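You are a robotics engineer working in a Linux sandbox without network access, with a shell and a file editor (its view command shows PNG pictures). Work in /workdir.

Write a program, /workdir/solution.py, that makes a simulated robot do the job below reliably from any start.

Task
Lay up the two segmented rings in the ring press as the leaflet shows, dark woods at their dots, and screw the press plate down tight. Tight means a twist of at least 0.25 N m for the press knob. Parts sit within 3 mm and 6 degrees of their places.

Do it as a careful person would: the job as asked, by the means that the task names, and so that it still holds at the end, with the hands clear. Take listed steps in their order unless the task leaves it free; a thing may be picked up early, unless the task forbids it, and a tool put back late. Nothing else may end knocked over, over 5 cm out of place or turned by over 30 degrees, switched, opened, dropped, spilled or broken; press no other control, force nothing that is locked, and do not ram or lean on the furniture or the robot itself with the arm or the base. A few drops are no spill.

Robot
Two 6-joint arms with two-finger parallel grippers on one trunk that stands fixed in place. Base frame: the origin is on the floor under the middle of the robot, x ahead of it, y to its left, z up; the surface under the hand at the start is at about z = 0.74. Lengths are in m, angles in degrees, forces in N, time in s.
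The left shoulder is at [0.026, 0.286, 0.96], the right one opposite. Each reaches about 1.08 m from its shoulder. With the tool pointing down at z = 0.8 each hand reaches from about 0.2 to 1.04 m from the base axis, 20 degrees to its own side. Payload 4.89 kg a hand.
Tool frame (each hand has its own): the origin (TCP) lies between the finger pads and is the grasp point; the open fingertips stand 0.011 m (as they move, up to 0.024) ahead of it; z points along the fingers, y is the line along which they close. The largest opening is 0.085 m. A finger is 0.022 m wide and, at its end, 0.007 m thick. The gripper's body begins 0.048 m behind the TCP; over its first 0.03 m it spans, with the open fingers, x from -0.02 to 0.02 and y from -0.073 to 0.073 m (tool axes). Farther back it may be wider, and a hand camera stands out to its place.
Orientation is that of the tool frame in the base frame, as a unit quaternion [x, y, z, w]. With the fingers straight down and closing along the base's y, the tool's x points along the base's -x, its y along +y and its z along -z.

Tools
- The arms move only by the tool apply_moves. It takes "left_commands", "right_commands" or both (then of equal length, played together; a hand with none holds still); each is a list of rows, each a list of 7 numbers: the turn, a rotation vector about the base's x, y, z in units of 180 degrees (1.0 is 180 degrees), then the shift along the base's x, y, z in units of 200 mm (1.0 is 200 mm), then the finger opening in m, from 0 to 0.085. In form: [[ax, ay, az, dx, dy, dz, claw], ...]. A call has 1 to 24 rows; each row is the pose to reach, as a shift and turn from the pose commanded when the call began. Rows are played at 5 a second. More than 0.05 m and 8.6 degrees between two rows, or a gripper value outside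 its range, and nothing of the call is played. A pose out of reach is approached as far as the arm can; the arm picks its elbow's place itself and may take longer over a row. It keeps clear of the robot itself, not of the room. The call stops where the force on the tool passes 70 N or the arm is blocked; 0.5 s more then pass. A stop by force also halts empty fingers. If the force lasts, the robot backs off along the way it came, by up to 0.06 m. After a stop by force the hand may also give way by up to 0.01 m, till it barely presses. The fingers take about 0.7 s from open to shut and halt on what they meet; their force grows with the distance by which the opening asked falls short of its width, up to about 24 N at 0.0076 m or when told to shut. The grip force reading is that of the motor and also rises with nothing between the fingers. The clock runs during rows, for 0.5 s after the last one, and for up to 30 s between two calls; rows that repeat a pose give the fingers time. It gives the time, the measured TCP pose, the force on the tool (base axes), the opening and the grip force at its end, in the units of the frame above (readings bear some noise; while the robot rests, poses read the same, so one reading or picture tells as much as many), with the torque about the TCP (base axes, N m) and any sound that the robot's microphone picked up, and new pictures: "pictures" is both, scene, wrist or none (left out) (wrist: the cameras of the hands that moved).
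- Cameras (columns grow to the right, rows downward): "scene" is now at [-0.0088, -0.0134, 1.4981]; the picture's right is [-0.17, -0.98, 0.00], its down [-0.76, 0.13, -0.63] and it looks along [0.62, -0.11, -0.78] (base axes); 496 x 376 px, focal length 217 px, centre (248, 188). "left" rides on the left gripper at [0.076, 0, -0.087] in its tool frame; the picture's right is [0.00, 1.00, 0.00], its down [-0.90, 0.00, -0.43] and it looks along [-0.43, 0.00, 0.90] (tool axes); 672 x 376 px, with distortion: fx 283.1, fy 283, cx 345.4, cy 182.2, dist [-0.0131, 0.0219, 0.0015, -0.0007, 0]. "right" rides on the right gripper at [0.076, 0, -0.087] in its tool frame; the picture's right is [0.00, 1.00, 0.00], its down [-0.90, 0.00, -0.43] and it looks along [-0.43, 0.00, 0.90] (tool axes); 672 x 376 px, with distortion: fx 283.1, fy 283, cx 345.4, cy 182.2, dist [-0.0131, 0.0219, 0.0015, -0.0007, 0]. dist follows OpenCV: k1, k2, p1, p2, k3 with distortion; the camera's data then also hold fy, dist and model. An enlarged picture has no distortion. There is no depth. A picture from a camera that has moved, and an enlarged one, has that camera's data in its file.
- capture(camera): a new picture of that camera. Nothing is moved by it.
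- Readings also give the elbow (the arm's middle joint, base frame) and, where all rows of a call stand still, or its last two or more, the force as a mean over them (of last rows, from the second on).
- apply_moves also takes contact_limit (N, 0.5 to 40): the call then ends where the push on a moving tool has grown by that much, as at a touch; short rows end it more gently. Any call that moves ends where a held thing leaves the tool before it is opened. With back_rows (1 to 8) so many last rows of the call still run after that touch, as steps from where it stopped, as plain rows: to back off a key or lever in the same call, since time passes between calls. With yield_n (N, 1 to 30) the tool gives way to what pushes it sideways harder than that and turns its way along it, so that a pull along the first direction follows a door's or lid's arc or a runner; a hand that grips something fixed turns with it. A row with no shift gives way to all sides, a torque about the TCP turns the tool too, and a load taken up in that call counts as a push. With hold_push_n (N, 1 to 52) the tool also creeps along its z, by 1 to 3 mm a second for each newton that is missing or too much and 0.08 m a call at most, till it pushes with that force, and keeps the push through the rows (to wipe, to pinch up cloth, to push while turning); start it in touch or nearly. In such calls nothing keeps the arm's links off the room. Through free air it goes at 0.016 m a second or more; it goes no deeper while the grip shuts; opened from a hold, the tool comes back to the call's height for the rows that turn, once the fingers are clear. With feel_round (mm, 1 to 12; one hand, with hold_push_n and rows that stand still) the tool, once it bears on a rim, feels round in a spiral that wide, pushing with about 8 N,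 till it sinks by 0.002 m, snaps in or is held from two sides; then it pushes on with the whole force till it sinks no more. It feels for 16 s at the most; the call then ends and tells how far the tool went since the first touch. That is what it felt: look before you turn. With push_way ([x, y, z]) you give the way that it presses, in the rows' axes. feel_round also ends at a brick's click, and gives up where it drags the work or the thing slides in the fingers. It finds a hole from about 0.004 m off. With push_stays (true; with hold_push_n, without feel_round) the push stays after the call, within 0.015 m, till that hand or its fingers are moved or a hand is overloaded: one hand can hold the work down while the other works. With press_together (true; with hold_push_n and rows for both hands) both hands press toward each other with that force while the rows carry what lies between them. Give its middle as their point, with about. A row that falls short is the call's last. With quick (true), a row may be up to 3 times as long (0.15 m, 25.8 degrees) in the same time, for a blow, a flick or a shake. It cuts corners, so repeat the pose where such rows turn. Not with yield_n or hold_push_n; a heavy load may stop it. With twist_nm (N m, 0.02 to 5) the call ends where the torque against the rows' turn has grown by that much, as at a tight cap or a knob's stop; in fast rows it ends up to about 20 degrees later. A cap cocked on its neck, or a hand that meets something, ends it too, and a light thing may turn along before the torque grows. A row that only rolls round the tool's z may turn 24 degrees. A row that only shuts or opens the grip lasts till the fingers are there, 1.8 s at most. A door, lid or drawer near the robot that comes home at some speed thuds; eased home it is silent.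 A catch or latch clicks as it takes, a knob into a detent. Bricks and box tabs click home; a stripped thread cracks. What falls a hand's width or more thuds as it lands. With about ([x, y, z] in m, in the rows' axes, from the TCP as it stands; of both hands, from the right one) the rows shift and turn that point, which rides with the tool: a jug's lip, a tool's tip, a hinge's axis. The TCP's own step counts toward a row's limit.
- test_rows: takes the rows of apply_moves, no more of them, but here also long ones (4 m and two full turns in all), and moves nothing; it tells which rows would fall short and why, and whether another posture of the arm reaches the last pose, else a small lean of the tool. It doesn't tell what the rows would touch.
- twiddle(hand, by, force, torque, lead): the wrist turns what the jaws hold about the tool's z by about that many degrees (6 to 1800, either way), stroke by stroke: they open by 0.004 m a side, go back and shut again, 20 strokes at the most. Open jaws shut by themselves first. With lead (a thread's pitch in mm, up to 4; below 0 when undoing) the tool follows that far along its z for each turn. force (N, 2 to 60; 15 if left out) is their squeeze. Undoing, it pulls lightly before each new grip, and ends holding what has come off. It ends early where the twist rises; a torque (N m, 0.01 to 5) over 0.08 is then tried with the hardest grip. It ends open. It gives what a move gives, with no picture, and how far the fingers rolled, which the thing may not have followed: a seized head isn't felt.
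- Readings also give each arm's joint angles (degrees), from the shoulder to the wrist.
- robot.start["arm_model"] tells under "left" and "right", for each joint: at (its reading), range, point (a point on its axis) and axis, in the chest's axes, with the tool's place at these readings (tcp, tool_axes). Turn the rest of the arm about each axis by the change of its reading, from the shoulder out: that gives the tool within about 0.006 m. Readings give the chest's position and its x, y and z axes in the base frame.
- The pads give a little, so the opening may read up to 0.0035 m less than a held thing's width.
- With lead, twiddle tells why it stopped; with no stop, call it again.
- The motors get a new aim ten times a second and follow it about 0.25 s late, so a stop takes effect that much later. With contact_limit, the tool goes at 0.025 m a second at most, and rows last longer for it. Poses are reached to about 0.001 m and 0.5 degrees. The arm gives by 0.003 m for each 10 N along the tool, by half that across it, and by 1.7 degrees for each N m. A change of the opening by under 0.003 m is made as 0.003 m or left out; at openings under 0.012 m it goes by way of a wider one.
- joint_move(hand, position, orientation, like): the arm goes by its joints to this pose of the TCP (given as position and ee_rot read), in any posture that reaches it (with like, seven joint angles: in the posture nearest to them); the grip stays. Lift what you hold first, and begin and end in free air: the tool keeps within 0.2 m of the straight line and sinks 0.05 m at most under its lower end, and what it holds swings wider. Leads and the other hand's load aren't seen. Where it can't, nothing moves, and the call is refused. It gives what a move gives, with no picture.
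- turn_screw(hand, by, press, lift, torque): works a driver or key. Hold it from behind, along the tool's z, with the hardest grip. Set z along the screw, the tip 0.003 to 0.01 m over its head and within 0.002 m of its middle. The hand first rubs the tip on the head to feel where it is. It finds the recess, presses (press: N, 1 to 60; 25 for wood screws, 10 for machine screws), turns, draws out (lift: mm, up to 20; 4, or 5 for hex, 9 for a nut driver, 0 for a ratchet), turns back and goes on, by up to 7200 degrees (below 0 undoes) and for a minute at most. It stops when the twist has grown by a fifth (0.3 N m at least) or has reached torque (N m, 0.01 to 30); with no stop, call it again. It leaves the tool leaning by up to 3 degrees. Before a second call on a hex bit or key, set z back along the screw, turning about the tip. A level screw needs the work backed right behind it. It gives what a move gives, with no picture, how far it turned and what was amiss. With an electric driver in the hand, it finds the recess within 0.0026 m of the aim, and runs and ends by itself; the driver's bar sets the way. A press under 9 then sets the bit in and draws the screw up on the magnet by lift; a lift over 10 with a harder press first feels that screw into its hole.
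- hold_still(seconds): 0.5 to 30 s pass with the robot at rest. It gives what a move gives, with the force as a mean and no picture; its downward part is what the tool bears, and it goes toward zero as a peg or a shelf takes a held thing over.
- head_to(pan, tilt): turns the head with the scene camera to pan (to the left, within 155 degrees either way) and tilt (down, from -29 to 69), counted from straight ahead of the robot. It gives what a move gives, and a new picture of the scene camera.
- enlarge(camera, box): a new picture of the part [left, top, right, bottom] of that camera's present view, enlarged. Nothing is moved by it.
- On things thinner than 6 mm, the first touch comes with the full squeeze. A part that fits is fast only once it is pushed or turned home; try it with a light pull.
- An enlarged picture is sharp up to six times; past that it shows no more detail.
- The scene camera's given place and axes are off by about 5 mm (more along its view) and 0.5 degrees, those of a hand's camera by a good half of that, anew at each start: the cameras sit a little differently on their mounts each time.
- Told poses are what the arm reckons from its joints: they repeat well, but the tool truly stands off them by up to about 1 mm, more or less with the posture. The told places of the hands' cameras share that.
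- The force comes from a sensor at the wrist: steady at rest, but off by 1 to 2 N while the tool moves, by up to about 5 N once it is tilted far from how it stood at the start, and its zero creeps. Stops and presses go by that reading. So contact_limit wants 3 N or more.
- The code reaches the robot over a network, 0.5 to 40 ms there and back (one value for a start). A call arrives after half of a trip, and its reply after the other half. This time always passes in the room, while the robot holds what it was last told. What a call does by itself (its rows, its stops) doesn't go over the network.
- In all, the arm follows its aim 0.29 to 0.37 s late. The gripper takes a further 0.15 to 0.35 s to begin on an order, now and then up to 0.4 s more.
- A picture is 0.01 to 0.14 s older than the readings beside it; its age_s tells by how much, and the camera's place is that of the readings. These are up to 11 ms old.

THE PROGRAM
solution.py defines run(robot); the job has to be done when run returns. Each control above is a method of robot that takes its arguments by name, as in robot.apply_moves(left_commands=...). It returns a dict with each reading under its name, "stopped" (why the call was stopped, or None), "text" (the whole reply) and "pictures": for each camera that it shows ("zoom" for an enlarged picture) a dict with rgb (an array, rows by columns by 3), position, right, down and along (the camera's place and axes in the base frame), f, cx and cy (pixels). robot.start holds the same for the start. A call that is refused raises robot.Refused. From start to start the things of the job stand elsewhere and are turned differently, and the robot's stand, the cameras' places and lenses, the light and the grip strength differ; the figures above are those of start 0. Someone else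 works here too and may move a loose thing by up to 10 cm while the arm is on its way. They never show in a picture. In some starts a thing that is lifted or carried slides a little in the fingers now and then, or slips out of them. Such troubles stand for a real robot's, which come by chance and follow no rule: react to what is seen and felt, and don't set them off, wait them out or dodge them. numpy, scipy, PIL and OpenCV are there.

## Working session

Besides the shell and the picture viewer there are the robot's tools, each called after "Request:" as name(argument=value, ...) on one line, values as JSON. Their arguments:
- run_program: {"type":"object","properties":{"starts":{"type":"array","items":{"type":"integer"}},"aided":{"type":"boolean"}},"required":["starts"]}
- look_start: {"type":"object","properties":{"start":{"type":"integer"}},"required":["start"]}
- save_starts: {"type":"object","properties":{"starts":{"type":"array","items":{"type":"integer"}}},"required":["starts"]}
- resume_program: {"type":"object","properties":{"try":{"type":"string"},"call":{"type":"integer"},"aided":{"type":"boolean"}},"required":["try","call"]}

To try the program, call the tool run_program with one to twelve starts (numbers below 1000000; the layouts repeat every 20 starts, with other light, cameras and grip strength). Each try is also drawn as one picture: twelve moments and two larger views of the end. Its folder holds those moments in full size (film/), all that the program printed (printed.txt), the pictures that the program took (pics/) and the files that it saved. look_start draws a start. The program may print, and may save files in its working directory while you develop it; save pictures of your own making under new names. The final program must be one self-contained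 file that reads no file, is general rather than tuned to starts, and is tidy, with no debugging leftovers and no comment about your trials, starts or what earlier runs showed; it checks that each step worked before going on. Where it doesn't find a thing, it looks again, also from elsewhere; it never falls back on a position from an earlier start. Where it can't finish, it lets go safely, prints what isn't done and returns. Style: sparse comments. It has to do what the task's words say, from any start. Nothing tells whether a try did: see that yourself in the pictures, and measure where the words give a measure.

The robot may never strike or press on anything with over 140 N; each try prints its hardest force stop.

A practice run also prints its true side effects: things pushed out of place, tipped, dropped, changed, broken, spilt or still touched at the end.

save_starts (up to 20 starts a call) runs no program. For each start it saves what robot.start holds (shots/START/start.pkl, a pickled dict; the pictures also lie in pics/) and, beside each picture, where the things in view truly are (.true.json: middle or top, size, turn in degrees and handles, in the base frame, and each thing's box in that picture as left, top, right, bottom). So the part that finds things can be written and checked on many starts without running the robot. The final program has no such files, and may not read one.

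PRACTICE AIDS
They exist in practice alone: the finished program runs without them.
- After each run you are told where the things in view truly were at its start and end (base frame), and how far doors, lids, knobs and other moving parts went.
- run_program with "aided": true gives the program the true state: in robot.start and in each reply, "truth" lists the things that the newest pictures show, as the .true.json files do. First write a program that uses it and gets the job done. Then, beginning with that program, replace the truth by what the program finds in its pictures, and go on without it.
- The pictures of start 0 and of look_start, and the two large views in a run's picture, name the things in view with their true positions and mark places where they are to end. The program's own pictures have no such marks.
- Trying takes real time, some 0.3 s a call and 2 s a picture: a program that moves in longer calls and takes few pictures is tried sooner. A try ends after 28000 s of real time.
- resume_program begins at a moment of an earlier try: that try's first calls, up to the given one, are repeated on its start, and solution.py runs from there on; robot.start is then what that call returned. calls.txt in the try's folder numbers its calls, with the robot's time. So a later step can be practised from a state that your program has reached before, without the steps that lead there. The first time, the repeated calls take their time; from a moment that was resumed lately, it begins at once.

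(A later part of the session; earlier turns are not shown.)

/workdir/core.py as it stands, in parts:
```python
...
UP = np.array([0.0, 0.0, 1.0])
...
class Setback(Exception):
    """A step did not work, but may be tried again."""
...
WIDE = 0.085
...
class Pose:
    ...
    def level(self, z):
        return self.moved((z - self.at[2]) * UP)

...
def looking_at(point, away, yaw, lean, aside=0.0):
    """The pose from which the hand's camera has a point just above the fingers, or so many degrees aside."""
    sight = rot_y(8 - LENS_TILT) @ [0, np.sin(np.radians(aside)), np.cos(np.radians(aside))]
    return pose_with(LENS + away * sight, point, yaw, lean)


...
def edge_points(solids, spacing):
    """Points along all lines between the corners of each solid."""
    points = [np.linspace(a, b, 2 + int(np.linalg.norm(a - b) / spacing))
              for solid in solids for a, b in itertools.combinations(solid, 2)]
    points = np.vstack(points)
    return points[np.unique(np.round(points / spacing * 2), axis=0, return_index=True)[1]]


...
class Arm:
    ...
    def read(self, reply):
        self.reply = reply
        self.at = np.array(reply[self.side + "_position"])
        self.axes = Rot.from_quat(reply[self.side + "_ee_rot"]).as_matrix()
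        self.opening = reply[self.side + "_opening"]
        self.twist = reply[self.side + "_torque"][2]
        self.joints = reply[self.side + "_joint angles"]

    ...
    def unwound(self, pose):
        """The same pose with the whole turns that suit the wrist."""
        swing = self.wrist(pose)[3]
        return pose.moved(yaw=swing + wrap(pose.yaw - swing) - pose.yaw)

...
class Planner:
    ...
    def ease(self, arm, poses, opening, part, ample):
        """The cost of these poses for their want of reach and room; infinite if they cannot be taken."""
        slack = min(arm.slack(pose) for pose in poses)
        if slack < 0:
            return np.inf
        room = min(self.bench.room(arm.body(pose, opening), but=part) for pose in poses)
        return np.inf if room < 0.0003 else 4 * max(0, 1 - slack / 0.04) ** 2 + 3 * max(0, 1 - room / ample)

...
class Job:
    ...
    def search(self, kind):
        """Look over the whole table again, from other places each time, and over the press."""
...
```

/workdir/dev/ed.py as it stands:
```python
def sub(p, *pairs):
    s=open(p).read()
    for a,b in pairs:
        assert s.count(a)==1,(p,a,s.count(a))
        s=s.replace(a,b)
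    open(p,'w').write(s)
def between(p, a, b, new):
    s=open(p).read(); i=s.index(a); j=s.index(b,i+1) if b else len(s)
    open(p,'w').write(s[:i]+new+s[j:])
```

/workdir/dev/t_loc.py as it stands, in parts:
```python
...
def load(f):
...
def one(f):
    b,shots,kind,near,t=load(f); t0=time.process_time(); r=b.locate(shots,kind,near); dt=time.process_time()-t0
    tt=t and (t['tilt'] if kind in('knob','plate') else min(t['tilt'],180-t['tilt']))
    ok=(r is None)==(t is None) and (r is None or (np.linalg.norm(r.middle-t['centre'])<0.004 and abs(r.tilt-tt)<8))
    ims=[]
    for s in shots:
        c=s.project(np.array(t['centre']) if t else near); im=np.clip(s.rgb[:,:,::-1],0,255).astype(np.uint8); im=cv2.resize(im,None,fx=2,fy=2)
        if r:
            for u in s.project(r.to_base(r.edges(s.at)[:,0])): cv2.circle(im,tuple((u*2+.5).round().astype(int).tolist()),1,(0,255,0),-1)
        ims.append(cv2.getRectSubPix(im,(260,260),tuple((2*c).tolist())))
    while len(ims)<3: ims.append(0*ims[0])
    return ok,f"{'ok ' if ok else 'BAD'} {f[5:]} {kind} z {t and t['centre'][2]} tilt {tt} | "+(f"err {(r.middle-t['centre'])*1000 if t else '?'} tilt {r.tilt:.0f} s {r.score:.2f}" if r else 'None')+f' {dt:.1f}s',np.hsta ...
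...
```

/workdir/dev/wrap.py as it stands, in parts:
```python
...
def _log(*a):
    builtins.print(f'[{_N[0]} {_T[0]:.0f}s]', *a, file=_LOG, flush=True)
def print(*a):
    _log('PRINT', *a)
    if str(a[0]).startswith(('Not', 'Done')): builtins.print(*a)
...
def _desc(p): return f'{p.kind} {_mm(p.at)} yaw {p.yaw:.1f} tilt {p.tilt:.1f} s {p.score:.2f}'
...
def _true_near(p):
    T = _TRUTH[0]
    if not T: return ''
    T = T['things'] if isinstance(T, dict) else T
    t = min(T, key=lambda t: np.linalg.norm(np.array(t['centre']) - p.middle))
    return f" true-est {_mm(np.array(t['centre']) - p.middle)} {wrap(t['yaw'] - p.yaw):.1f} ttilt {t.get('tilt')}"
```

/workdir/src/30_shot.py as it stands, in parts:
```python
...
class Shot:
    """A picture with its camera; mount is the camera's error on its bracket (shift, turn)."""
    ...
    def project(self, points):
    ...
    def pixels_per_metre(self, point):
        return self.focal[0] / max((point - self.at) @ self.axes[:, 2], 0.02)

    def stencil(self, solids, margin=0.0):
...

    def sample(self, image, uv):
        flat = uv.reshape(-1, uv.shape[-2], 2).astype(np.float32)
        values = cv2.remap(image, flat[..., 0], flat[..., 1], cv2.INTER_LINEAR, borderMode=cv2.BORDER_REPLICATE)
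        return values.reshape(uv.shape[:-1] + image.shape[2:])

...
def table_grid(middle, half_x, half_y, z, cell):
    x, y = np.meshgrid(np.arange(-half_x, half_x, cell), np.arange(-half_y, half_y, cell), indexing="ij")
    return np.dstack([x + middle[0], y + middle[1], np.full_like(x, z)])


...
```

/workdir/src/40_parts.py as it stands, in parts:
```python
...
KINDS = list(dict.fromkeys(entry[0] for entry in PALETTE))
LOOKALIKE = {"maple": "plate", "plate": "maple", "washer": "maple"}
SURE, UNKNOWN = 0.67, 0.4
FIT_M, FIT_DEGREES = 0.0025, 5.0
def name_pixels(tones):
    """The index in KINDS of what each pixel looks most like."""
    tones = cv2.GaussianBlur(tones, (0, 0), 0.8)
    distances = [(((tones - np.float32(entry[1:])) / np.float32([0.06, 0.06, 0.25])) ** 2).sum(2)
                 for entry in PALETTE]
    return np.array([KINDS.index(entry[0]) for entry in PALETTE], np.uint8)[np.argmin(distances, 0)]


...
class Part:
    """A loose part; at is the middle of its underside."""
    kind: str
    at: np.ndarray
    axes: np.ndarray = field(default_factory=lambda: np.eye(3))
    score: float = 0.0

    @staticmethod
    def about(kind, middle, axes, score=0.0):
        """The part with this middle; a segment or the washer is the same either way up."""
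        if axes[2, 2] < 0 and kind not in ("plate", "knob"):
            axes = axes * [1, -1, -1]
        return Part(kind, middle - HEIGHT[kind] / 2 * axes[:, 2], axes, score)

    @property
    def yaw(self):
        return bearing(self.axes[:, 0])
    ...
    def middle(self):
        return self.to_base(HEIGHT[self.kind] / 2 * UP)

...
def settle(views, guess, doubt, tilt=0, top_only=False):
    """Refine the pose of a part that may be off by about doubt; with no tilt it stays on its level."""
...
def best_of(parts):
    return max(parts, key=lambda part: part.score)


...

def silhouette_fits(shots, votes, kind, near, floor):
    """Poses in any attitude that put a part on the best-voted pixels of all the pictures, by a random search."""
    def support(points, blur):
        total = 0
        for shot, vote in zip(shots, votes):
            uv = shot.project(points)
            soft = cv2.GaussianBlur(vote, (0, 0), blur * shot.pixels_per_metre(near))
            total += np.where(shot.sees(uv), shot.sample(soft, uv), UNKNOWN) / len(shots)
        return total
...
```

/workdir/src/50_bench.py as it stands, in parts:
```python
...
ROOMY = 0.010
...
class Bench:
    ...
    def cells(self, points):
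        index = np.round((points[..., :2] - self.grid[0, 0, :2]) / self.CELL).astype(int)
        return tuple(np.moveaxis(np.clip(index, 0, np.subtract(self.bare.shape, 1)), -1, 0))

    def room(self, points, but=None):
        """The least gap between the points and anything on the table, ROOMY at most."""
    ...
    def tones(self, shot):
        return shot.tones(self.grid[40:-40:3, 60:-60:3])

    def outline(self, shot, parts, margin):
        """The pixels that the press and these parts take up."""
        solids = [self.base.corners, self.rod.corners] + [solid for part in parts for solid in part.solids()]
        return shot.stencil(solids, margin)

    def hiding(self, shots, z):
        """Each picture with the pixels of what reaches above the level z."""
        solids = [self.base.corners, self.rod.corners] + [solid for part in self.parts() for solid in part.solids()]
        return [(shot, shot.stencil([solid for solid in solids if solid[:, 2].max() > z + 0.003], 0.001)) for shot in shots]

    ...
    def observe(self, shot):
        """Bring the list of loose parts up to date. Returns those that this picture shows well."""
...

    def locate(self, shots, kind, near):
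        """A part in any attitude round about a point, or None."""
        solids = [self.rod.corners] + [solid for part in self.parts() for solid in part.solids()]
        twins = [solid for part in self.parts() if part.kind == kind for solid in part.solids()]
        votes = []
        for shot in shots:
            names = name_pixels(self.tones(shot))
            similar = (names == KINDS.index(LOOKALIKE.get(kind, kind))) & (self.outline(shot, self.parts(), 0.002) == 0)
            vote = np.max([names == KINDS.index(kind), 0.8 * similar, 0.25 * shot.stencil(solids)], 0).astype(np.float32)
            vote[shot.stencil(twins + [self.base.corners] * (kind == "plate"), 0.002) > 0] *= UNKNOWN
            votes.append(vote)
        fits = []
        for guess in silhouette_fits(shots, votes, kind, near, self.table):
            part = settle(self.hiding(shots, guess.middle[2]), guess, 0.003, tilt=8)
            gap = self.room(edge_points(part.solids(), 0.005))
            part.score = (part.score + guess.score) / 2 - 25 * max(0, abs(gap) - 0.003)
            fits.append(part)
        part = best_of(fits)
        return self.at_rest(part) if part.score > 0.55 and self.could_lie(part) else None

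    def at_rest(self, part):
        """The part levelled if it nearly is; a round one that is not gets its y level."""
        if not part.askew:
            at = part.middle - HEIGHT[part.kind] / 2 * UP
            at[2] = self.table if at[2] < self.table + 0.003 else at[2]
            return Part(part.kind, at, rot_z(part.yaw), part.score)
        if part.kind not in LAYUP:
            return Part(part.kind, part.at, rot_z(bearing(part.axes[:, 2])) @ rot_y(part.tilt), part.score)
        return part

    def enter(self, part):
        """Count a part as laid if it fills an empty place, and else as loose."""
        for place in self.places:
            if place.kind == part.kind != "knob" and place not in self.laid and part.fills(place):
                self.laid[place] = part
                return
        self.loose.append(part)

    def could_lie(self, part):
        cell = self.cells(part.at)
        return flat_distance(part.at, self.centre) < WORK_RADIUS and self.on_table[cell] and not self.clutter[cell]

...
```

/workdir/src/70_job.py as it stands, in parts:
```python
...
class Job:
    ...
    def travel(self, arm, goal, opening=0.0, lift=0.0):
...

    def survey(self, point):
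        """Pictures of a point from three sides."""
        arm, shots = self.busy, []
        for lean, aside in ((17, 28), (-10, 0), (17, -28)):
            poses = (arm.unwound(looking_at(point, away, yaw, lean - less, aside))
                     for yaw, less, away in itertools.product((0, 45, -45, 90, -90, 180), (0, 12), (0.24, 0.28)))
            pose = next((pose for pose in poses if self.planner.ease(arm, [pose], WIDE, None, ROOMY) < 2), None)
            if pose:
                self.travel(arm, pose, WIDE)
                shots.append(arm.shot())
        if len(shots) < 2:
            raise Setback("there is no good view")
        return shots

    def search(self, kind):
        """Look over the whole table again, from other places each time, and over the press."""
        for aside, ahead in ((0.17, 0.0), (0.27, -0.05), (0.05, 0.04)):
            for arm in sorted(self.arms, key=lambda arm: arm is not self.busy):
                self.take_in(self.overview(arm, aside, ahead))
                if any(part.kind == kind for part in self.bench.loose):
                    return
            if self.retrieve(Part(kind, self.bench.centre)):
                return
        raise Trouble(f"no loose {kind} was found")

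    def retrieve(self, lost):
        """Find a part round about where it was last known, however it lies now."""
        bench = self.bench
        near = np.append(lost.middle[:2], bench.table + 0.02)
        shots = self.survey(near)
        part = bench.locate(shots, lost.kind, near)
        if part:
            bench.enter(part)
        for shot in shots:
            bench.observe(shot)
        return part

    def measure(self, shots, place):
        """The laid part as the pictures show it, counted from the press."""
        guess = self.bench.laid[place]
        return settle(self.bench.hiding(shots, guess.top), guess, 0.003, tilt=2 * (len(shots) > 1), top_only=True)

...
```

View /tmp/a.png

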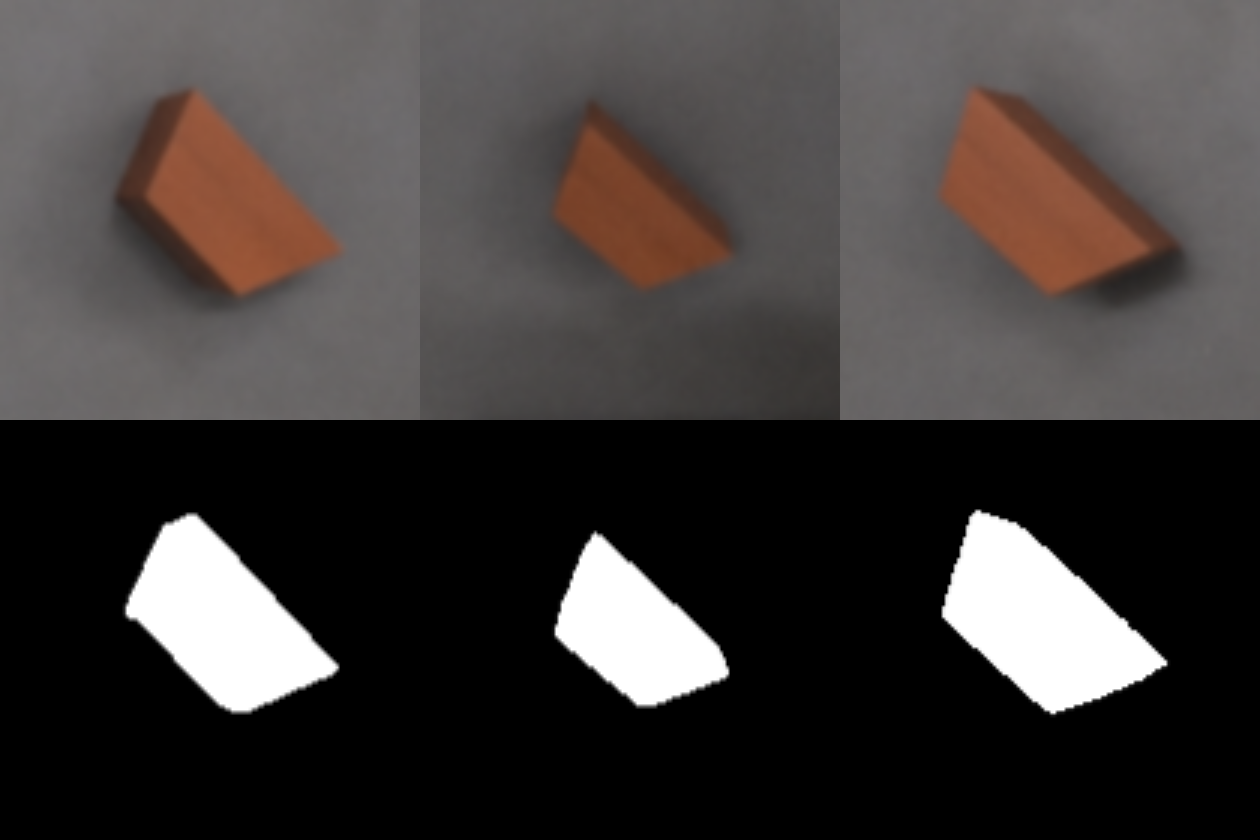

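```bash
cd /workdir && python - <<'E'
s=open('src/40_parts.py').read()
i=s.index('def silhouette_fits')
s=s[:i]+'''def silhouette_sum(running, uv, pairs, count=12):
    """The sum of a picture within convex silhouettes, from its running sums along the rows.

    uv holds the corners of each body, and pairs tells which of them its edges join.
    """
    top, height = uv[..., 1].min(1), np.ptp(uv[..., 1], axis=1)
    rows = top[:, None] + height[:, None] * np.float32((np.arange(count) + 0.5) / count)
    a, b = uv[:, pairs[:, 0], None], uv[:, pairs[:, 1], None]
    share = (rows[:, None] - a[..., 1]) / (b[..., 1] - a[..., 1] + 1e-6)
    columns = np.where((share >= 0) & (share <= 1), a[..., 0] + share * (b[..., 0] - a[..., 0]), np.nan)
    left, right = (Shot.sample(running, np.dstack([end.reduce(columns, 1), rows])) for end in (np.fmin, np.fmax))
    return (right - left).mean(1) * height


def silhouette_fits(shots, votes, kind, near, floor):
    """Poses in any attitude whose silhouettes take in the most votes in all the pictures, by a random search."""
    corners = np.vstack([solid[::len(solid) // 16 or 1] for solid in Part.about(kind, np.zeros(3), np.eye(3)).solids()])
    pairs = np.unique(np.sort(ConvexHull(corners).simplices)[:, [0, 1, 1, 2, 0, 2]].reshape(-1, 2), axis=0)
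    size = np.linalg.norm(corners, axis=1).max()
    grid = np.vstack([table_grid(near, 0.13, 0.13, z, 0.004) for z in floor + np.arange(0.005, 0.11, 0.005)])
    spots, sums = -2 * np.linalg.norm((grid - near)[..., :2], axis=2), []
    for shot, vote in zip(shots, votes):
        vote = cv2.copyMakeBorder((vote * (shot.covered == 0))[1:-1, 1:-1], 1, 1, 1, 1, cv2.BORDER_CONSTANT)
        scale = shot.pixels_per_metre(near)
        spots += shot.sample(cv2.GaussianBlur(vote, (0, 0), size / 3 * scale), shot.project(grid)) / len(shots)
        sums.append(np.cumsum(cv2.GaussianBlur(vote, (0, 0), 1.5), 1) / np.float32((size * scale) ** 2))

    # A third of the seekers start level. Each one keeps the best of its tries, and the poorer ones drop out.
    chance, seekers, tries = np.random.default_rng(0), 600, 10
    tilts = chance.normal(0, 2, (seekers, 3)) * (np.arange(seekers) % 3 > 0)[:, None]
    turns = (Rot.from_rotvec(tilts) * Rot.from_rotvec(chance.uniform(0, 2 * np.pi, (seekers, 1)) * UP)).as_matrix()
    middles = np.tile(grid.reshape(-1, 3)[spots.argmax()], (seekers, 1))
    for spread in np.geomspace(1, 0.1, 16):
        count = tries * len(turns)
        noise = chance.normal(0, spread, (count, 6)) * (np.arange(count) % tries > 0)[:, None]
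        turns = Rot.from_rotvec(0.2 * noise[:, 3:]).as_matrix() @ np.repeat(turns, tries, 0)
        middles = np.repeat(middles, tries, 0) + size / 8 * noise[:, :3] * [1, 1, 2]
        points = corners @ turns.swapaxes(1, 2)
        middles[:, 2] = np.maximum(middles[:, 2], floor - points[..., 2].min(1))
        merits = sum(silhouette_sum(running, np.float32(shot.project(points + middles[:, None])), pairs)
                     for shot, running in zip(shots, sums))
        best = np.arange(0, count, tries) + merits.reshape(-1, tries).argmax(1)
        best = best[np.argsort(-merits[best])[:int(0.85 * len(best))]]
        middles, turns = middles[best], turns[best]
    parts = []
    for pose in zip(middles, turns):
        part = Part.about(kind, *pose)
        if all(distance.cdist(np.vstack(part.solids()), np.vstack(other.solids())).min(1).max() > size / 6
               for other in parts):
            parts.append(part)
    return parts[:8]
'''
open('src/40_parts.py','w').write(s)
import sys; sys.path.insert(0,'dev')
from ed import *
sub('src/30_shot.py',("    def sample(self, image, uv):","    @staticmethod\n    def sample(image, uv):"))
sub('src/40_parts.py',("SURE, UNKNOWN = 0.67, 0.4","SURE = 0.67"))
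between('src/50_bench.py','    def locate(','    def at_rest(','''    def locate(self, shots, kind, near):
        """A part in any attitude round about a point, or None."""
        votes = [self.votes(shot, kind) for shot in shots]
        fits = []
        for guess in silhouette_fits(shots, votes, kind, near, self.table):
            part = settle(self.hiding(shots, guess.middle[2]), guess, 0.003, tilt=8)
            inside = np.concatenate([vote[shot.stencil(part.solids()) > shot.covered] for shot, vote in zip(shots, votes)])
            colour = inside.clip(0).sum() / max(np.abs(inside).sum(), 0.4 * len(inside), 1)
            gap = self.room(edge_points(part.solids(), 0.005))
            part.score = (2 * part.score + colour) / 3 - 25 * max(0, abs(gap) - 0.003)
            fits.append(part)
        part = best_of(fits)
        return self.at_rest(part) if part.score > 0.6 and self.could_lie(part) else None

    def votes(self, shot, kind):
        """For each pixel, from -1 to 1, how much it speaks for a part of this kind that is not known yet."""
        names = name_pixels(self.tones(shot))
        solids = [self.rod.corners] + [solid for part in self.parts() for solid in part.solids()]
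        twins = [solid for part in self.parts() if part.kind == kind for solid in part.solids()]
        similar = (names == KINDS.index(LOOKALIKE.get(kind, kind))) & (self.outline(shot, self.parts(), 0.002) == 0)
        votes = np.float32(2 * np.max([names == KINDS.index(kind), 0.8 * similar, 0.25 * shot.stencil(solids)], 0) - 1)
        return np.where(shot.stencil(twins + [self.base.corners] * (kind == "plate"), 0.002), votes.clip(-1, -0.05), votes)

''')
E
cat dev/ed.py mk.sh; ./mk.sh >/dev/null; time OMP_NUM_THREADS=1 python dev/t_loc.py runs/*/locate*.pkl | tail -40
```

```text
def sub(p, *pairs):
    s=open(p).read()
    for a,b in pairs:
        assert s.count(a)==1,(p,a,s.count(a))
        s=s.replace(a,b)
    open(p,'w').write(s)
def between(p, a, b, new):
    s=open(p).read(); i=s.index(a); j=s.index(b,i+1) if b else len(s)
    open(p,'w').write(s[:i]+new+s[j:])
#!/bin/bash
cd /workdir; cat src/*.py > core.py; cat core.py dev/wrap.py dev/hooks.py "$@" > solution.py; python -c "import ast;ast.parse(open('solution.py').read())"
BAD 019_start12/locate_0366.pkl walnut z 0.75 tilt 0 | None 0.7s
BAD 019_start12/locate_0391.pkl walnut z 0.75 tilt 0 | None 0.7s
BAD 019_start12/locate_0596.pkl purpleheart z 0.75 tilt 0 | err [-10.4  -0.5   5.2] tilt 35 s 0.61 0.6s
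135 of 138
real	0m49.296s
user	1m30.878s
sys	0m2.689s
```

View /tmp/a.png

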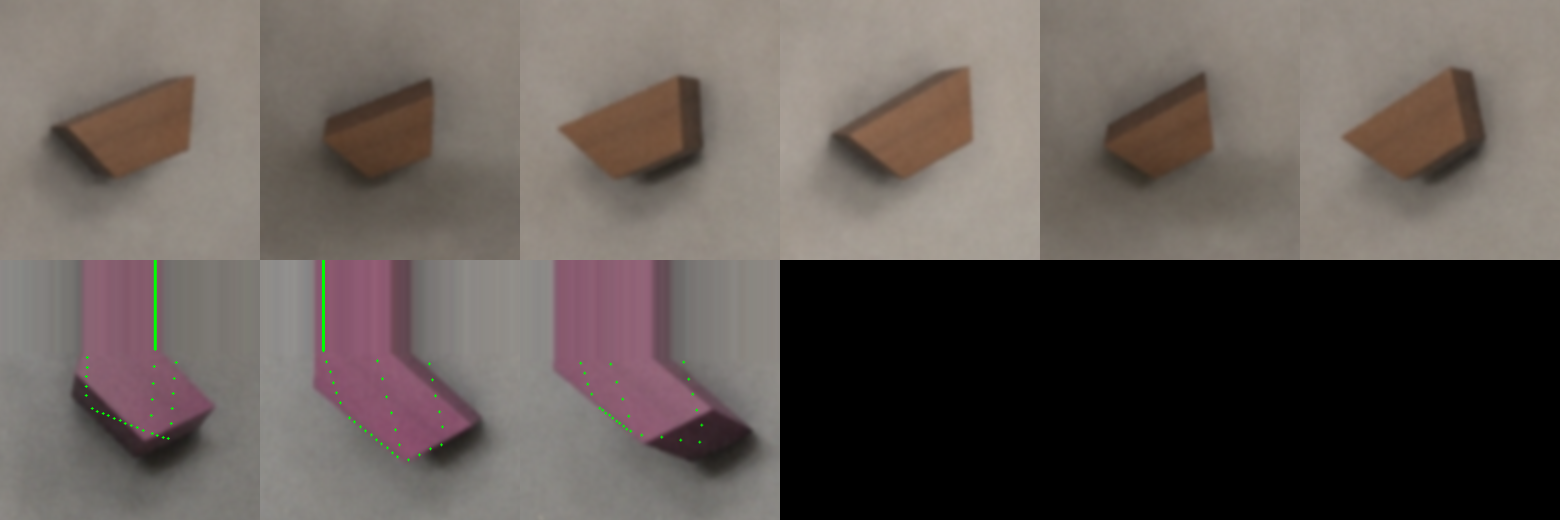

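```bash
cd /workdir && V=1 OMP_NUM_THREADS=1 python dev/t_loc.py runs/*/locate*.pkl > /tmp/loc.txt; grep -o 's [01]\.[0-9]*' /tmp/loc.txt | sort | uniq -c | tr '\n' ' '; echo; grep -v 'tilt 0 |' /tmp/loc.txt | cut -c1-130 | awk 'NR%2==1' | head -30
```

```text
      1 s 0.61       1 s 0.81       5 s 0.86       6 s 0.87       6 s 0.88       6 s 0.89      19 s 0.90      16 s 0.91      18 s 0.92      17 s 0.93      17 s 0.94      15 s 0.95       5 s 0.96       3 s 0.97 
ok  017_start10/locate_0006.pkl purpleheart z 0.753 tilt 90 | err [-0.3  0.8 -0.5] tilt 89 s 0.91 0.7s
ok  017_start10/locate_0036.pkl purpleheart z 0.753 tilt 90 | err [-0.4  0.6 -0.7] tilt 89 s 0.94 0.7s
ok  019_start11/locate_0051.pkl walnut z 0.753 tilt 90 | err [-0.5  0.2  0.9] tilt 89 s 0.91 0.8s
ok  019_start12/locate_0172.pkl walnut z 0.759 tilt 90 | err [-0.1 -0.8 -0.2] tilt 89 s 0.89 0.8s
ok  019_start12/locate_0714.pkl cherry z 0.753 tilt 90 | err [ 0.4 -0.7 -0. ] tilt 90 s 0.87 0.7s
ok  019_start13/locate_0253.pkl maple z 0.763 tilt 31 | err [-1.3 -0.7  2.9] tilt 30 s 0.88 0.8s
ok  019_start13/locate_0310.pkl maple z 0.753 tilt 90 | err [-0.1  0.   1.2] tilt 90 s 0.93 0.8s
ok  019_start13/locate_1185.pkl cherry z 0.753 tilt 90 | err [-1.7 -0.2 -0.2] tilt 89 s 0.89 0.8s
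ok  019_start3/locate_0155.pkl walnut z 0.753 tilt 90 | err [ 0.2 -0.4  1.3] tilt 89 s 0.96 0.8s
```

```bash
cd /workdir && cat > /tmp/d1.py <<'E'
import sys; sys.path[:0]=['/workdir','/workdir/dev']
from t_loc import *
b,shots,kind,near,t=load(sys.argv[1])
print(kind,near*1000,t)
votes=[b.votes(s,kind) for s in shots]
for g in S.silhouette_fits(shots,votes,kind,near,b.table):
    p=S.settle(b.hiding(shots,g.middle[2]),g,0.003,tilt=8)
    print((g.middle-t['centre'])*1000,round(g.tilt),round(g.score,3),'->',(p.middle-t['centre'])*1000,round(p.tilt),round(p.score,2))
ims=[]
for s,v in zip(shots,votes):
    im=np.clip(s.rgb[:,:,::-1],0,255).astype(np.uint8)
    vv=cv2.cvtColor(((v+1)*127).astype(np.uint8),cv2.COLOR_GRAY2BGR)
    ims.append(np.vstack([im,vv]))
cv2.imwrite('/tmp/a.png',cv2.resize(np.hstack(ims),None,fx=.7,fy=.7))
E
OMP_NUM_THREADS=1 python /tmp/d1.py runs/019_start12/locate_0366.pkl
```

```text
walnut [387.8 -70.  759.9] {'name': 'walnut segment', 'centre': [0.388, -0.07, 0.75], 'size': [0.026, 0.051, 0.02], 'yaw': -157.0, 'tilt': 0, 'foot_top_z': [0.74, 0.76]}
[-142.    15.9   79.9] 31 0.0 -> [-142.    15.9   79.9] 31 0.0
[-139.8   17.4   80.3] 51 0.0 -> [-139.8   17.4   80.3] 51 0.0
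[-137.5   17.5   81.7] 21 0.0 -> [-137.5   17.5   81.7] 21 0.0
[-137.1   18.2   85.4] 39 0.0 -> [-137.1   18.2   85.4] 39 0.0
[-146.8   19.3   71.7] 29 0.0 -> [-146.8   19.3   71.7] 29 0.0
[-136.4   17.    83.9] 38 0.0 -> [-136.4   17.    83.9] 38 0.0
[-136.8   17.    81.8] 26 0.0 -> [-136.8   17.    81.8] 26 0.0
[-132.9   17.1   83.1] 26 0.0 -> [-132.9   17.1   83.1] 26 0.0
```

View /tmp/a.png

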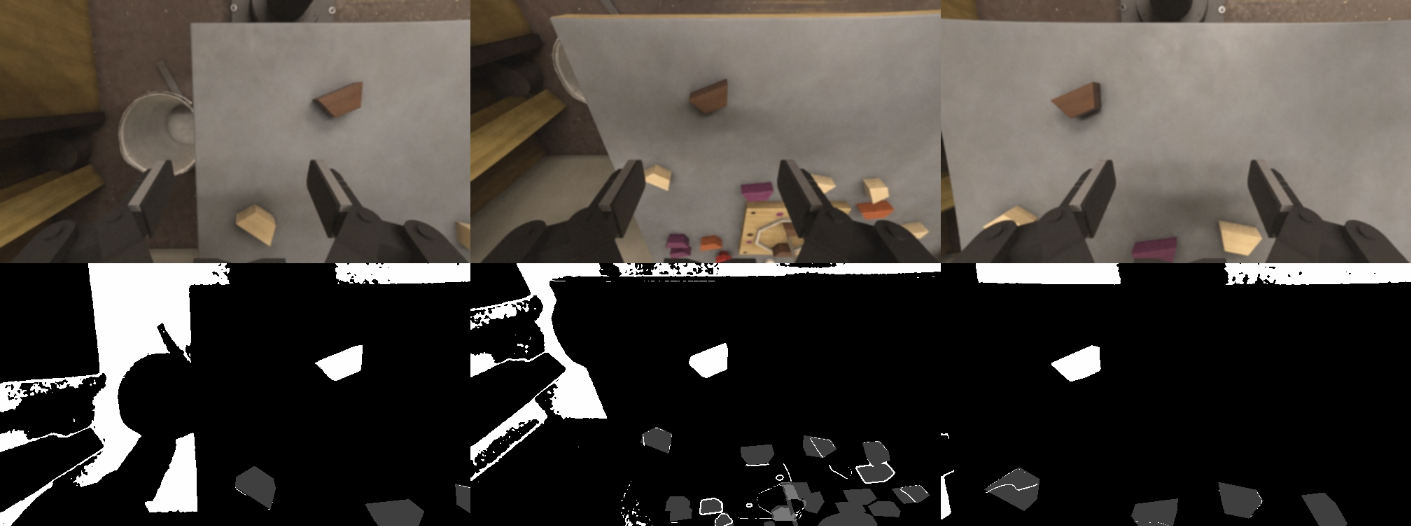

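```bash
cd /workdir && python - <<'E'
import sys; sys.path.insert(0,'dev')
from ed import *
between('src/40_parts.py','def silhouette_fits(','    # A third of the seekers','''def silhouette_fits(shots, votes, kind, spots, odds, floor):
    """Poses in any attitude whose silhouettes take in the most votes in all the pictures, by a random search.

    It begins at the most promising of the spots, each of which has its odds beforehand.
    """
    corners = np.vstack([solid[::len(solid) // 16 or 1] for solid in Part.about(kind, np.zeros(3), np.eye(3)).solids()])
    pairs = np.unique(np.sort(ConvexHull(corners).simplices)[:, [0, 1, 1, 2, 0, 2]].reshape(-1, 2), axis=0)
    size = np.linalg.norm(corners, axis=1).max()
    sums = []
    for shot, vote in zip(shots, votes):
        vote = cv2.copyMakeBorder((vote * (shot.covered == 0))[1:-1, 1:-1], 1, 1, 1, 1, cv2.BORDER_CONSTANT)
        pixels = float(size * shot.pixels_per_metre(spots.mean((0, 1))))
        blobs = cv2.GaussianBlur(vote, (0, 0), pixels / 4) - 0.5 * cv2.blur(vote, (int(3 * pixels),) * 2)
        odds = odds + shot.sample(blobs, shot.project(spots)) / len(shots)
        sums.append(np.cumsum(cv2.GaussianBlur(vote, (0, 0), 1.5), 1) / pixels ** 2)

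''')
sub('src/40_parts.py',("np.tile(grid.reshape(-1, 3)[spots.argmax()], (seekers, 1))","np.tile(spots.reshape(-1, 3)[odds.argmax()], (seekers, 1))"))
sub('src/50_bench.py',('''        fits = []
        for guess in silhouette_fits(shots, votes, kind, near, self.table):''','''        spots = np.vstack([table_grid(near, 0.14, 0.14, self.table + z, 0.004) for z in np.arange(0.005, 0.11, 0.005)])
        odds = self.on_table[self.cells(spots)] - 2 * np.linalg.norm(spots - near, axis=2)
        fits = []
        for guess in silhouette_fits(shots, votes, kind, spots, odds, self.table):'''),
('''        """A part in any attitude round about a point, or None."""''','''        """The best fit of a part, in any attitude, round about a point."""'''),
('''        part = best_of(fits)
        return self.at_rest(part) if part.score > 0.6 and self.could_lie(part) else None
''','''        return self.at_rest(best_of(fits))
'''))
between('src/70_job.py','    def survey(','    def search(','''    def survey(self, point, turn=0):
        """Pictures of a point from three sides."""
        arm, shots = self.busy, []
        for lean, aside in ((17, 28), (-10, 0), (17, -28)):
            poses = (arm.unwound(looking_at(point, away, turn + yaw, lean - less, aside))
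                     for yaw, less, away in itertools.product((0, 45, -45, 90, -90, 180), (0, 12), (0.24, 0.28)))
            pose = next((pose for pose in poses if self.planner.ease(arm, [pose], WIDE, None, ROOMY) < 2), None)
            if pose:
                self.travel(arm, pose, WIDE)
                shots.append(arm.shot())
        if len(shots) < 2:
            raise Setback("there is no good view")
        return shots

''')
between('src/70_job.py','    def retrieve(','    def measure(','''    def retrieve(self, lost):
        """Find a part round about where it was last known, however it lies now. Returns whether it was found."""
        bench, part = self.bench, lost
        for turn, enough in ((0, 0.8), (-60 * self.busy.sign, 0.68)):
            near = np.append((part if part.score > 0.3 else lost).middle[:2], bench.table + 0.02)
            shots = self.survey(near, turn)
            part = bench.locate(shots, lost.kind, near)
            found = part.score > enough and bench.could_lie(part)
            if found:
                bench.enter(part)
                break
        for shot in shots:
            bench.observe(shot)
        return found

''')
sub('dev/t_loc.py',("r=b.locate(shots,kind,near);","r=b.locate(shots,kind,near); r=r if r.score>0.68 else None;"))
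E
grep -n "locate" -A12 dev/wrap.py dev/hooks.py | head -60; cat dev/x_resume.py dev/x_drop.py /tmp/x.py; ./mk.sh; OMP_NUM_THREADS=1 python dev/t_loc.py runs/*/locate*.pkl | tail
```

```text
dev/hooks.py:33:@_before(Bench, 'locate')
dev/hooks.py-34-def _(b, shots, kind, near):
dev/hooks.py-35-    pickle.dump(dict(press=b.press, shots=[{**s.__dict__, 'rgb': s.rgb.astype(np.float16)} for s in shots], kind=kind, near=near, truth=_TRUTH[0], loose=[(p.kind, p.at, p.axes, p.score) for p in b.loose],
dev/hooks.py:36:         laid=[(b.places.index(k), p.kind, p.at, p.axes, p.score) for k, p in b.laid.items()]), open(f'locate_{_N[0]:04d}.pkl', 'wb'))
dev/hooks.py:37:@_after(Bench, 'locate')
dev/hooks.py-38-def _(r, b, shots, kind, near):
dev/hooks.py-39-    if r:
dev/hooks.py-40-        for i, s in enumerate(shots[1:2]): _overlay(s, r.to_base(r.edges(s.at)[:, 0]), f'loc{i}')
dev/hooks.py-41-@_after(Job, 'measure')
dev/hooks.py-42-def _(r, job, shots, place): _log('measure', len(shots), place.kind, _mm((r.middle - place.middle) @ place.axes), f'{wrap(r.yaw - place.yaw):.1f} tilt {r.tilt:.1f} s {r.score:.2f}', _true_near(r))
dev/hooks.py-43-@_before(Job, 'let_go')
dev/hooks.py-44-def _(job, arm, *a): _log('let go')

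def _restore(job, path):
    d = pickle.load(open(path, 'rb')); job.chart_from(d['press']); b = job.bench
    for a, m in zip(job.arms, d['mounts']): a.mount = m
    b.loose = [Part(*p) for p in d['loose']]; b.laid = {b.places[i]: Part(*p) for i, *p in d['laid']}
    b.clutter = d['clutter'].astype(np.float32); b.on_table = d['on_table']; b.bare = d['bare']
    job.busy = next((a for a in job.arms if a.side == d['busy']), None)

_rng = [None]; _move = Job.move; _last = [0]
STEPS_ALLOWED = 200
def _move2(job, arm, *poses, **options):
    if _rng[0] is None: _rng[0] = np.random.default_rng(int(abs(job.bench.centre[0]) * 1e6) % 100000)
    r = _rng[0]
    if job.held and 'grip' in options:
        if _last[0] <= 0 and r.random() < _P.get(job.held.kind, _P['seg']):
            _last[0] = 1
            path = [p for a, b in zip((arm.pose,) + poses, poses) for p in a.steps_to(b, 0.04)]
            k = int(r.integers(1, min(len(path), _KMAX) + 1)); path = (path + path[-1:] * 4)[:k + 3][:20]
            rows = [[*Rot.from_matrix(p.axes @ arm.aim_axes.T).as_rotvec() / np.pi, *(p.at - arm.aim_at) / 0.2, 0.0 if i < k - 1 else min(0.085, job.width + 0.02)] for i, p in enumerate(path)]
            _log('INJECT', job.held.kind, k, 'of', len(path))
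            arm.read(job.robot.apply_moves(**{arm.side + '_commands': np.array(rows).tolist()})); arm.resync(); arm.opening = 0.0
            arm.go(grip=0.06); job.lose(job.held.held_by(arm)); arm.go(arm.pose.moved(0.05 * UP))
            raise Setback('injected drop')
        _last[0] -= 1
    return _move(job, arm, *poses, **options)
Job.move = _move2
_P = dict(seg=0.6, plate=1, washer=1, knob=1); _KMAX = 7
def _gb(job):
    _restore(job, '/workdir/runs/016_start10/state_0196.pkl')
    job.lose([p for p in job.bench.loose if p.kind == 'purpleheart'][0])
Job.get_bearings = _gb
STEPS_ALLOWED = 5
BAD 019_start12/locate_0596.pkl purpleheart z 0.75 tilt 0 | None 0.9s
137 of 138
```

```bash
cd /workdir && cat dev/wrap.py dev/hooks.py dev/ev.sh dev/sum.sh dev/pic.py
```

```text
# ======== development wrapper ========
import builtins, traceback, pickle, os, time as _time
np.set_printoptions(precision=4, suppress=True, linewidth=200)
_LOG = open('log.txt', 'w'); _N = [0]; _T = [0.0]; _TRUTH = [None]; _PIC = [0]; _JOB = [None]
def _log(*a):
    builtins.print(f'[{_N[0]} {_T[0]:.0f}s]', *a, file=_LOG, flush=True)
def print(*a):
    _log('PRINT', *a)
    if str(a[0]).startswith(('Not', 'Done')): builtins.print(*a)
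class _Proxy:
    def __init__(self, r): self._r = r
    def __getattr__(self, name):
        f = getattr(self._r, name)
        if name in ('start', 'Refused'): return f
        def call(**k):
            r = f(**k); _N[0] += 1; _T[0] = r.get('t', _T[0])
            if r.get('truth'): _TRUTH[0] = r['truth']
            if name not in ('capture', 'enlarge'):
                side = k.get('hand') or ('left' if 'left_commands' in k else 'right')
                opts = {a: (len(b) if a.endswith('commands') else b) for a, b in k.items()}
                extra = [l for l in r['text'].splitlines() if not l.startswith(('t:', 'left_', 'right_', 'chest', 'head pan', 'left joints', 'right joints'))]
                _log('  .', name, opts, np.array(r[side + '_position']), 'F', np.round(r[side + '_force'], 1), 'T', r[side + '_torque'][2], 'o', r[side + '_opening'], '|', r['stopped'], '|', ' / '.join(extra)[:600])
            return r
        return call
def _overlay(shot, pts, tag, mask=None):
    im = np.clip(shot.rgb[:, :, ::-1], 0, 255).astype(np.uint8); im = cv2.resize(im, None, fx=2, fy=2)
    uv = shot.project(pts); ok = shot.sees(uv, mask)
    for u, o in zip(uv, ok): cv2.circle(im, tuple(((u + 0.5) * 2 - 0.5).round().astype(int).tolist()), 1, (0, 255, 0) if o else (0, 0, 255), -1)
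    cv2.imwrite(f'ov_{_N[0]:04d}_{tag}.jpg', im)
def _mm(v): return np.round(np.asarray(v) * 1000, 1)
def _desc(p): return f'{p.kind} {_mm(p.at)} yaw {p.yaw:.1f} tilt {p.tilt:.1f} s {p.score:.2f}'
def _after(cls, name):
    def deco(hook):
        orig = getattr(cls, name)
        def f(*a, **k):
            r = orig(*a, **k)
            try: hook(r, *a, **k)
            except Exception: _log(traceback.format_exc())
            return r
        setattr(cls, name, f)
    return deco
def _before(cls, name):
    def deco(hook):
        orig = getattr(cls, name)
        def f(*a, **k):
            try: hook(*a, **k)
            except Exception: _log(traceback.format_exc())
            return orig(*a, **k)
        setattr(cls, name, f)
    return deco
def _true_near(p):
    T = _TRUTH[0]
    if not T: return ''
    T = T['things'] if isinstance(T, dict) else T
    t = min(T, key=lambda t: np.linalg.norm(np.array(t['centre']) - p.middle))
    return f" true-est {_mm(np.array(t['centre']) - p.middle)} {wrap(t['yaw'] - p.yaw):.1f} ttilt {t.get('tilt')}"
@_after(Job, 'calibrate')
def _(r, job, arm, ov): _log('calibrated', arm.side, r, arm.mount)
@_after(Job, 'take_in')
def _(r, job, shots): _log('loose', ' '.join(f'{p.kind[:3]}{p.score:.2f}' for p in sorted(job.bench.loose, key=lambda p: p.kind)))
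@_before(Job, 'take')
def _(job, plan):
    _log('TAKE', plan.arm.side, _desc(plan.part), f'cost {plan.cost:.1f} lean {plan.grasp.pose.lean} yaw {plan.grasp.pose.yaw:.0f} open {plan.opening:.3f} ->', _desc(plan.target))
    pickle.dump(dict(press=job.bench.press, mounts=[a.mount for a in job.arms], loose=[(p.kind, p.at, p.axes, p.score) for p in job.bench.loose],
         laid=[(job.bench.places.index(k), p.kind, p.at, p.axes, p.score) for k, p in job.bench.laid.items()], clutter=job.bench.clutter.astype(np.float16), on_table=job.bench.on_table, bare=job.bench.bare,
         busy=job.busy and job.busy.side), open(f'state_{_N[0]:04d}.pkl', 'wb'))
@_after(Job, 'look_at_held')
def _(r, job, arm, shot, *a):
    _log('held', _desc(r), 'tool', _mm(job.held.at), _true_near(r) if r.kind in LAYUP else ''); _overlay(shot, r.to_base(r.edges(shot.at)[:, 0]), 'held')
@_before(Job, 'look_at_held')
def _(job, arm, shot, *a): _log('held before', _mm(job.held.at))
_fp = fit_press
def fit_press(shot, guess, spread, reaches, mask=None):
    r = _fp(shot, guess, spread, reaches, mask); _log('press', _mm((r[0] - guess)[:3]), round(r[0][3] - guess[3], 2), 'score', round(r[1], 2)); return r
_init = Job.__init__
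def _job_init(self, robot): _init(self, robot); _JOB[0] = self
Job.__init__ = _job_init
_run = run
def run(robot):
    t0 = _time.process_time()
    try: _run(_Proxy(robot))
    except Exception: _log(traceback.format_exc()); builtins.print(traceback.format_exc()[-700:])
    _log('END cpu', _time.process_time() - t0)
    b = _JOB[0].bench
    if b: pickle.dump(dict(press=b.press), open('end.pkl', 'wb'))
@_after(Job, 'retrieve')
def _(r, job, lost):
    _log('RETRIEVED', lost.kind, _desc(r) + _true_near(r) if r else None, '; loose', ' '.join(f'{p.kind[:3]}{p.score:.2f}' for p in sorted(job.bench.loose, key=lambda p: p.kind)))
@_before(Bench, 'locate')
def _(b, shots, kind, near):
    pickle.dump(dict(press=b.press, shots=[{**s.__dict__, 'rgb': s.rgb.astype(np.float16)} for s in shots], kind=kind, near=near, truth=_TRUTH[0], loose=[(p.kind, p.at, p.axes, p.score) for p in b.loose],
         laid=[(b.places.index(k), p.kind, p.at, p.axes, p.score) for k, p in b.laid.items()]), open(f'locate_{_N[0]:04d}.pkl', 'wb'))
@_after(Bench, 'locate')
def _(r, b, shots, kind, near):
    if r:
        for i, s in enumerate(shots[1:2]): _overlay(s, r.to_base(r.edges(s.at)[:, 0]), f'loc{i}')
@_after(Job, 'measure')
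def _(r, job, shots, place): _log('measure', len(shots), place.kind, _mm((r.middle - place.middle) @ place.axes), f'{wrap(r.yaw - place.yaw):.1f} tilt {r.tilt:.1f} s {r.score:.2f}', _true_near(r))
@_before(Job, 'let_go')
def _(job, arm, *a): _log('let go')
#!/bin/bash
# compact event log of a run
grep -E 'TAKE|INJECT|RETRIEVED|PRINT|Traceback|Error' $1/log.txt | sed -E 's/; loose.*//; s/ open [0-9.]+//; s/ s 0.00$//; s/purpleheart/pur/g; s/RETRIEVED [a-z]+/GOT/; s/PRINT Trying again:/!/; s/\.[0-9]([] ])/\1/g; s/ +/ /g; s/ [0-9]+s\]/]/' | grep -v 'injected drop' | cut -c1-170
#!/bin/bash
for d in "$@"; do echo "== $d $(tail -1 $d/log.txt)"; grep -E 'PRINT (Try|Not|Done|pull|twists)|Traceback|Error' $d/log.txt | cut -c1-220
grep '  \. ' $d/log.txt | grep -vE '\| None \| $|changed by as much as was asked|fingers rolled|it sank and bears' | cut -c1-420 | head -${N:-8}; done
import sys,glob,os
def pics(run):
    calls=[int(l.split()[0]) for l in open(run+'/calls.txt') if l.split()[-1] in ('capture','enlarge','head_to')]
    files=[f for f in sorted(glob.glob(run+'/pics/*.png'),key=lambda f:int(os.path.basename(f).split('_')[0])) if not os.path.basename(f).startswith('000_')]
    return dict(zip(calls[-len(files):],files))
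if __name__=='__main__':
    m=pics(sys.argv[1]); print(*[m[int(a)] for a in sys.argv[2:]])
```

```bash
cd /workdir && python - <<'E'
import sys; sys.path.insert(0,'dev')
from ed import *
sub('dev/hooks.py',("_log('RETRIEVED', lost.kind, _desc(r) + _true_near(r) if r else None, '; loose'","_log('retrieved', lost.kind, r, '; loose'"),
("    if r:\n        for i, s","    _log('RETRIEVED', kind, _desc(r) + _true_near(r))\n    if r:\n        for i, s"))
E
sed -i 's/STEPS_ALLOWED = 5/STEPS_ALLOWED = 6/' /tmp/x.py; cp /tmp/x.py dev/x_side.py; ./mk.sh dev/x_resume.py dev/x_side.py
```

```text
(no output)
```

Request:
resume_program(try="016_start10", call=196, aided=true)

```text
start 10: the program ran to its end; ended at 404 s after 58 calls; force stops 0; side effects: none; picture: runs/020_start10/film.png
truly, at the start (base frame, m): walnut segment middle [0.412, 0.054, 0.75], turned -119.0 degrees; walnut segment middle [0.618, -0.228, 0.75], turned 157.0 degrees; walnut segment middle [0.573, 0.314, 0.75], turned -11.0 degrees; walnut segment middle [0.437, -0.185, 0.75], turned 175.0 degrees; maple segment middle [0.473, 0.151, 0.75], turned 112.0 degrees; maple segment middle [0.667, 0.367, 0.75], turned -113.0 degrees; maple segment middle [0.448, -0.099, 0.75], turned -3.0 degrees; maple segment middle [0.455, 0.304, 0.75], turned 62.0 degrees; purpleheart segment middle [0.613, 0.212, 0.75], turned 175.0 degrees; purpleheart segment middle [0.614, -0.113, 0.75], turned 1.0 degrees; purpleheart segment middle [0.522, -0.136, 0.75], turned -159.0 degrees; purpleheart segment middle [0.699, -0.245, 0.75], turned -170.0 degrees; cherry segment middle [0.539, 0.188, 0.75], turned -179.0 degrees; cherry segment middle [0.775, -0.096, 0.75], turned 6.0 degrees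; cherry segment middle [0.667, 0.195, 0.75], turned 175.0 degrees; cherry segment middle [0.675, 0.287, 0.75], turned -15.0 degrees
truly, at the end (base frame, m): walnut segment middle [0.669, 0.045, 0.768], turned 0.0 degrees; walnut segment middle [0.62, -0.005, 0.768], turned -90.0 degrees; walnut segment middle [0.571, 0.045, 0.768], turned 180.0 degrees; walnut segment middle [0.62, 0.094, 0.768], turned 90.0 degrees; maple segment middle [0.586, 0.08, 0.768], turned 135.0 degrees; maple segment middle [0.655, 0.08, 0.768], turned 45.0 degrees; maple segment middle [0.586, 0.01, 0.768], turned -135.0 degrees; maple segment middle [0.655, 0.01, 0.768], turned -45.0 degrees; purpleheart segment middle [0.599, 0.096, 0.788], turned 113.0 degrees; purpleheart segment middle [0.671, 0.066, 0.788], turned 22.0 degrees; purpleheart segment middle [0.642, -0.007, 0.788], turned -68.0 degrees; purpleheart segment middle [0.569, 0.023, 0.788], turned -157.0 degrees; cherry segment middle [0.539, 0.188, 0.75], turned -179.0 degrees; cherry segment middle [0.599, -0.006, 0.788], turned -113.0 degrees; cherry segment middle [0.569, 0.066, 0.788], turned 158.0 degrees; cherry segment middle [0.675, 0.287, 0.75], turned -15.0 degrees
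Not finished: too many steps had to be repeated. Left to do: 2 cherry, 1 plate, 1 washer, 1 knob.
```

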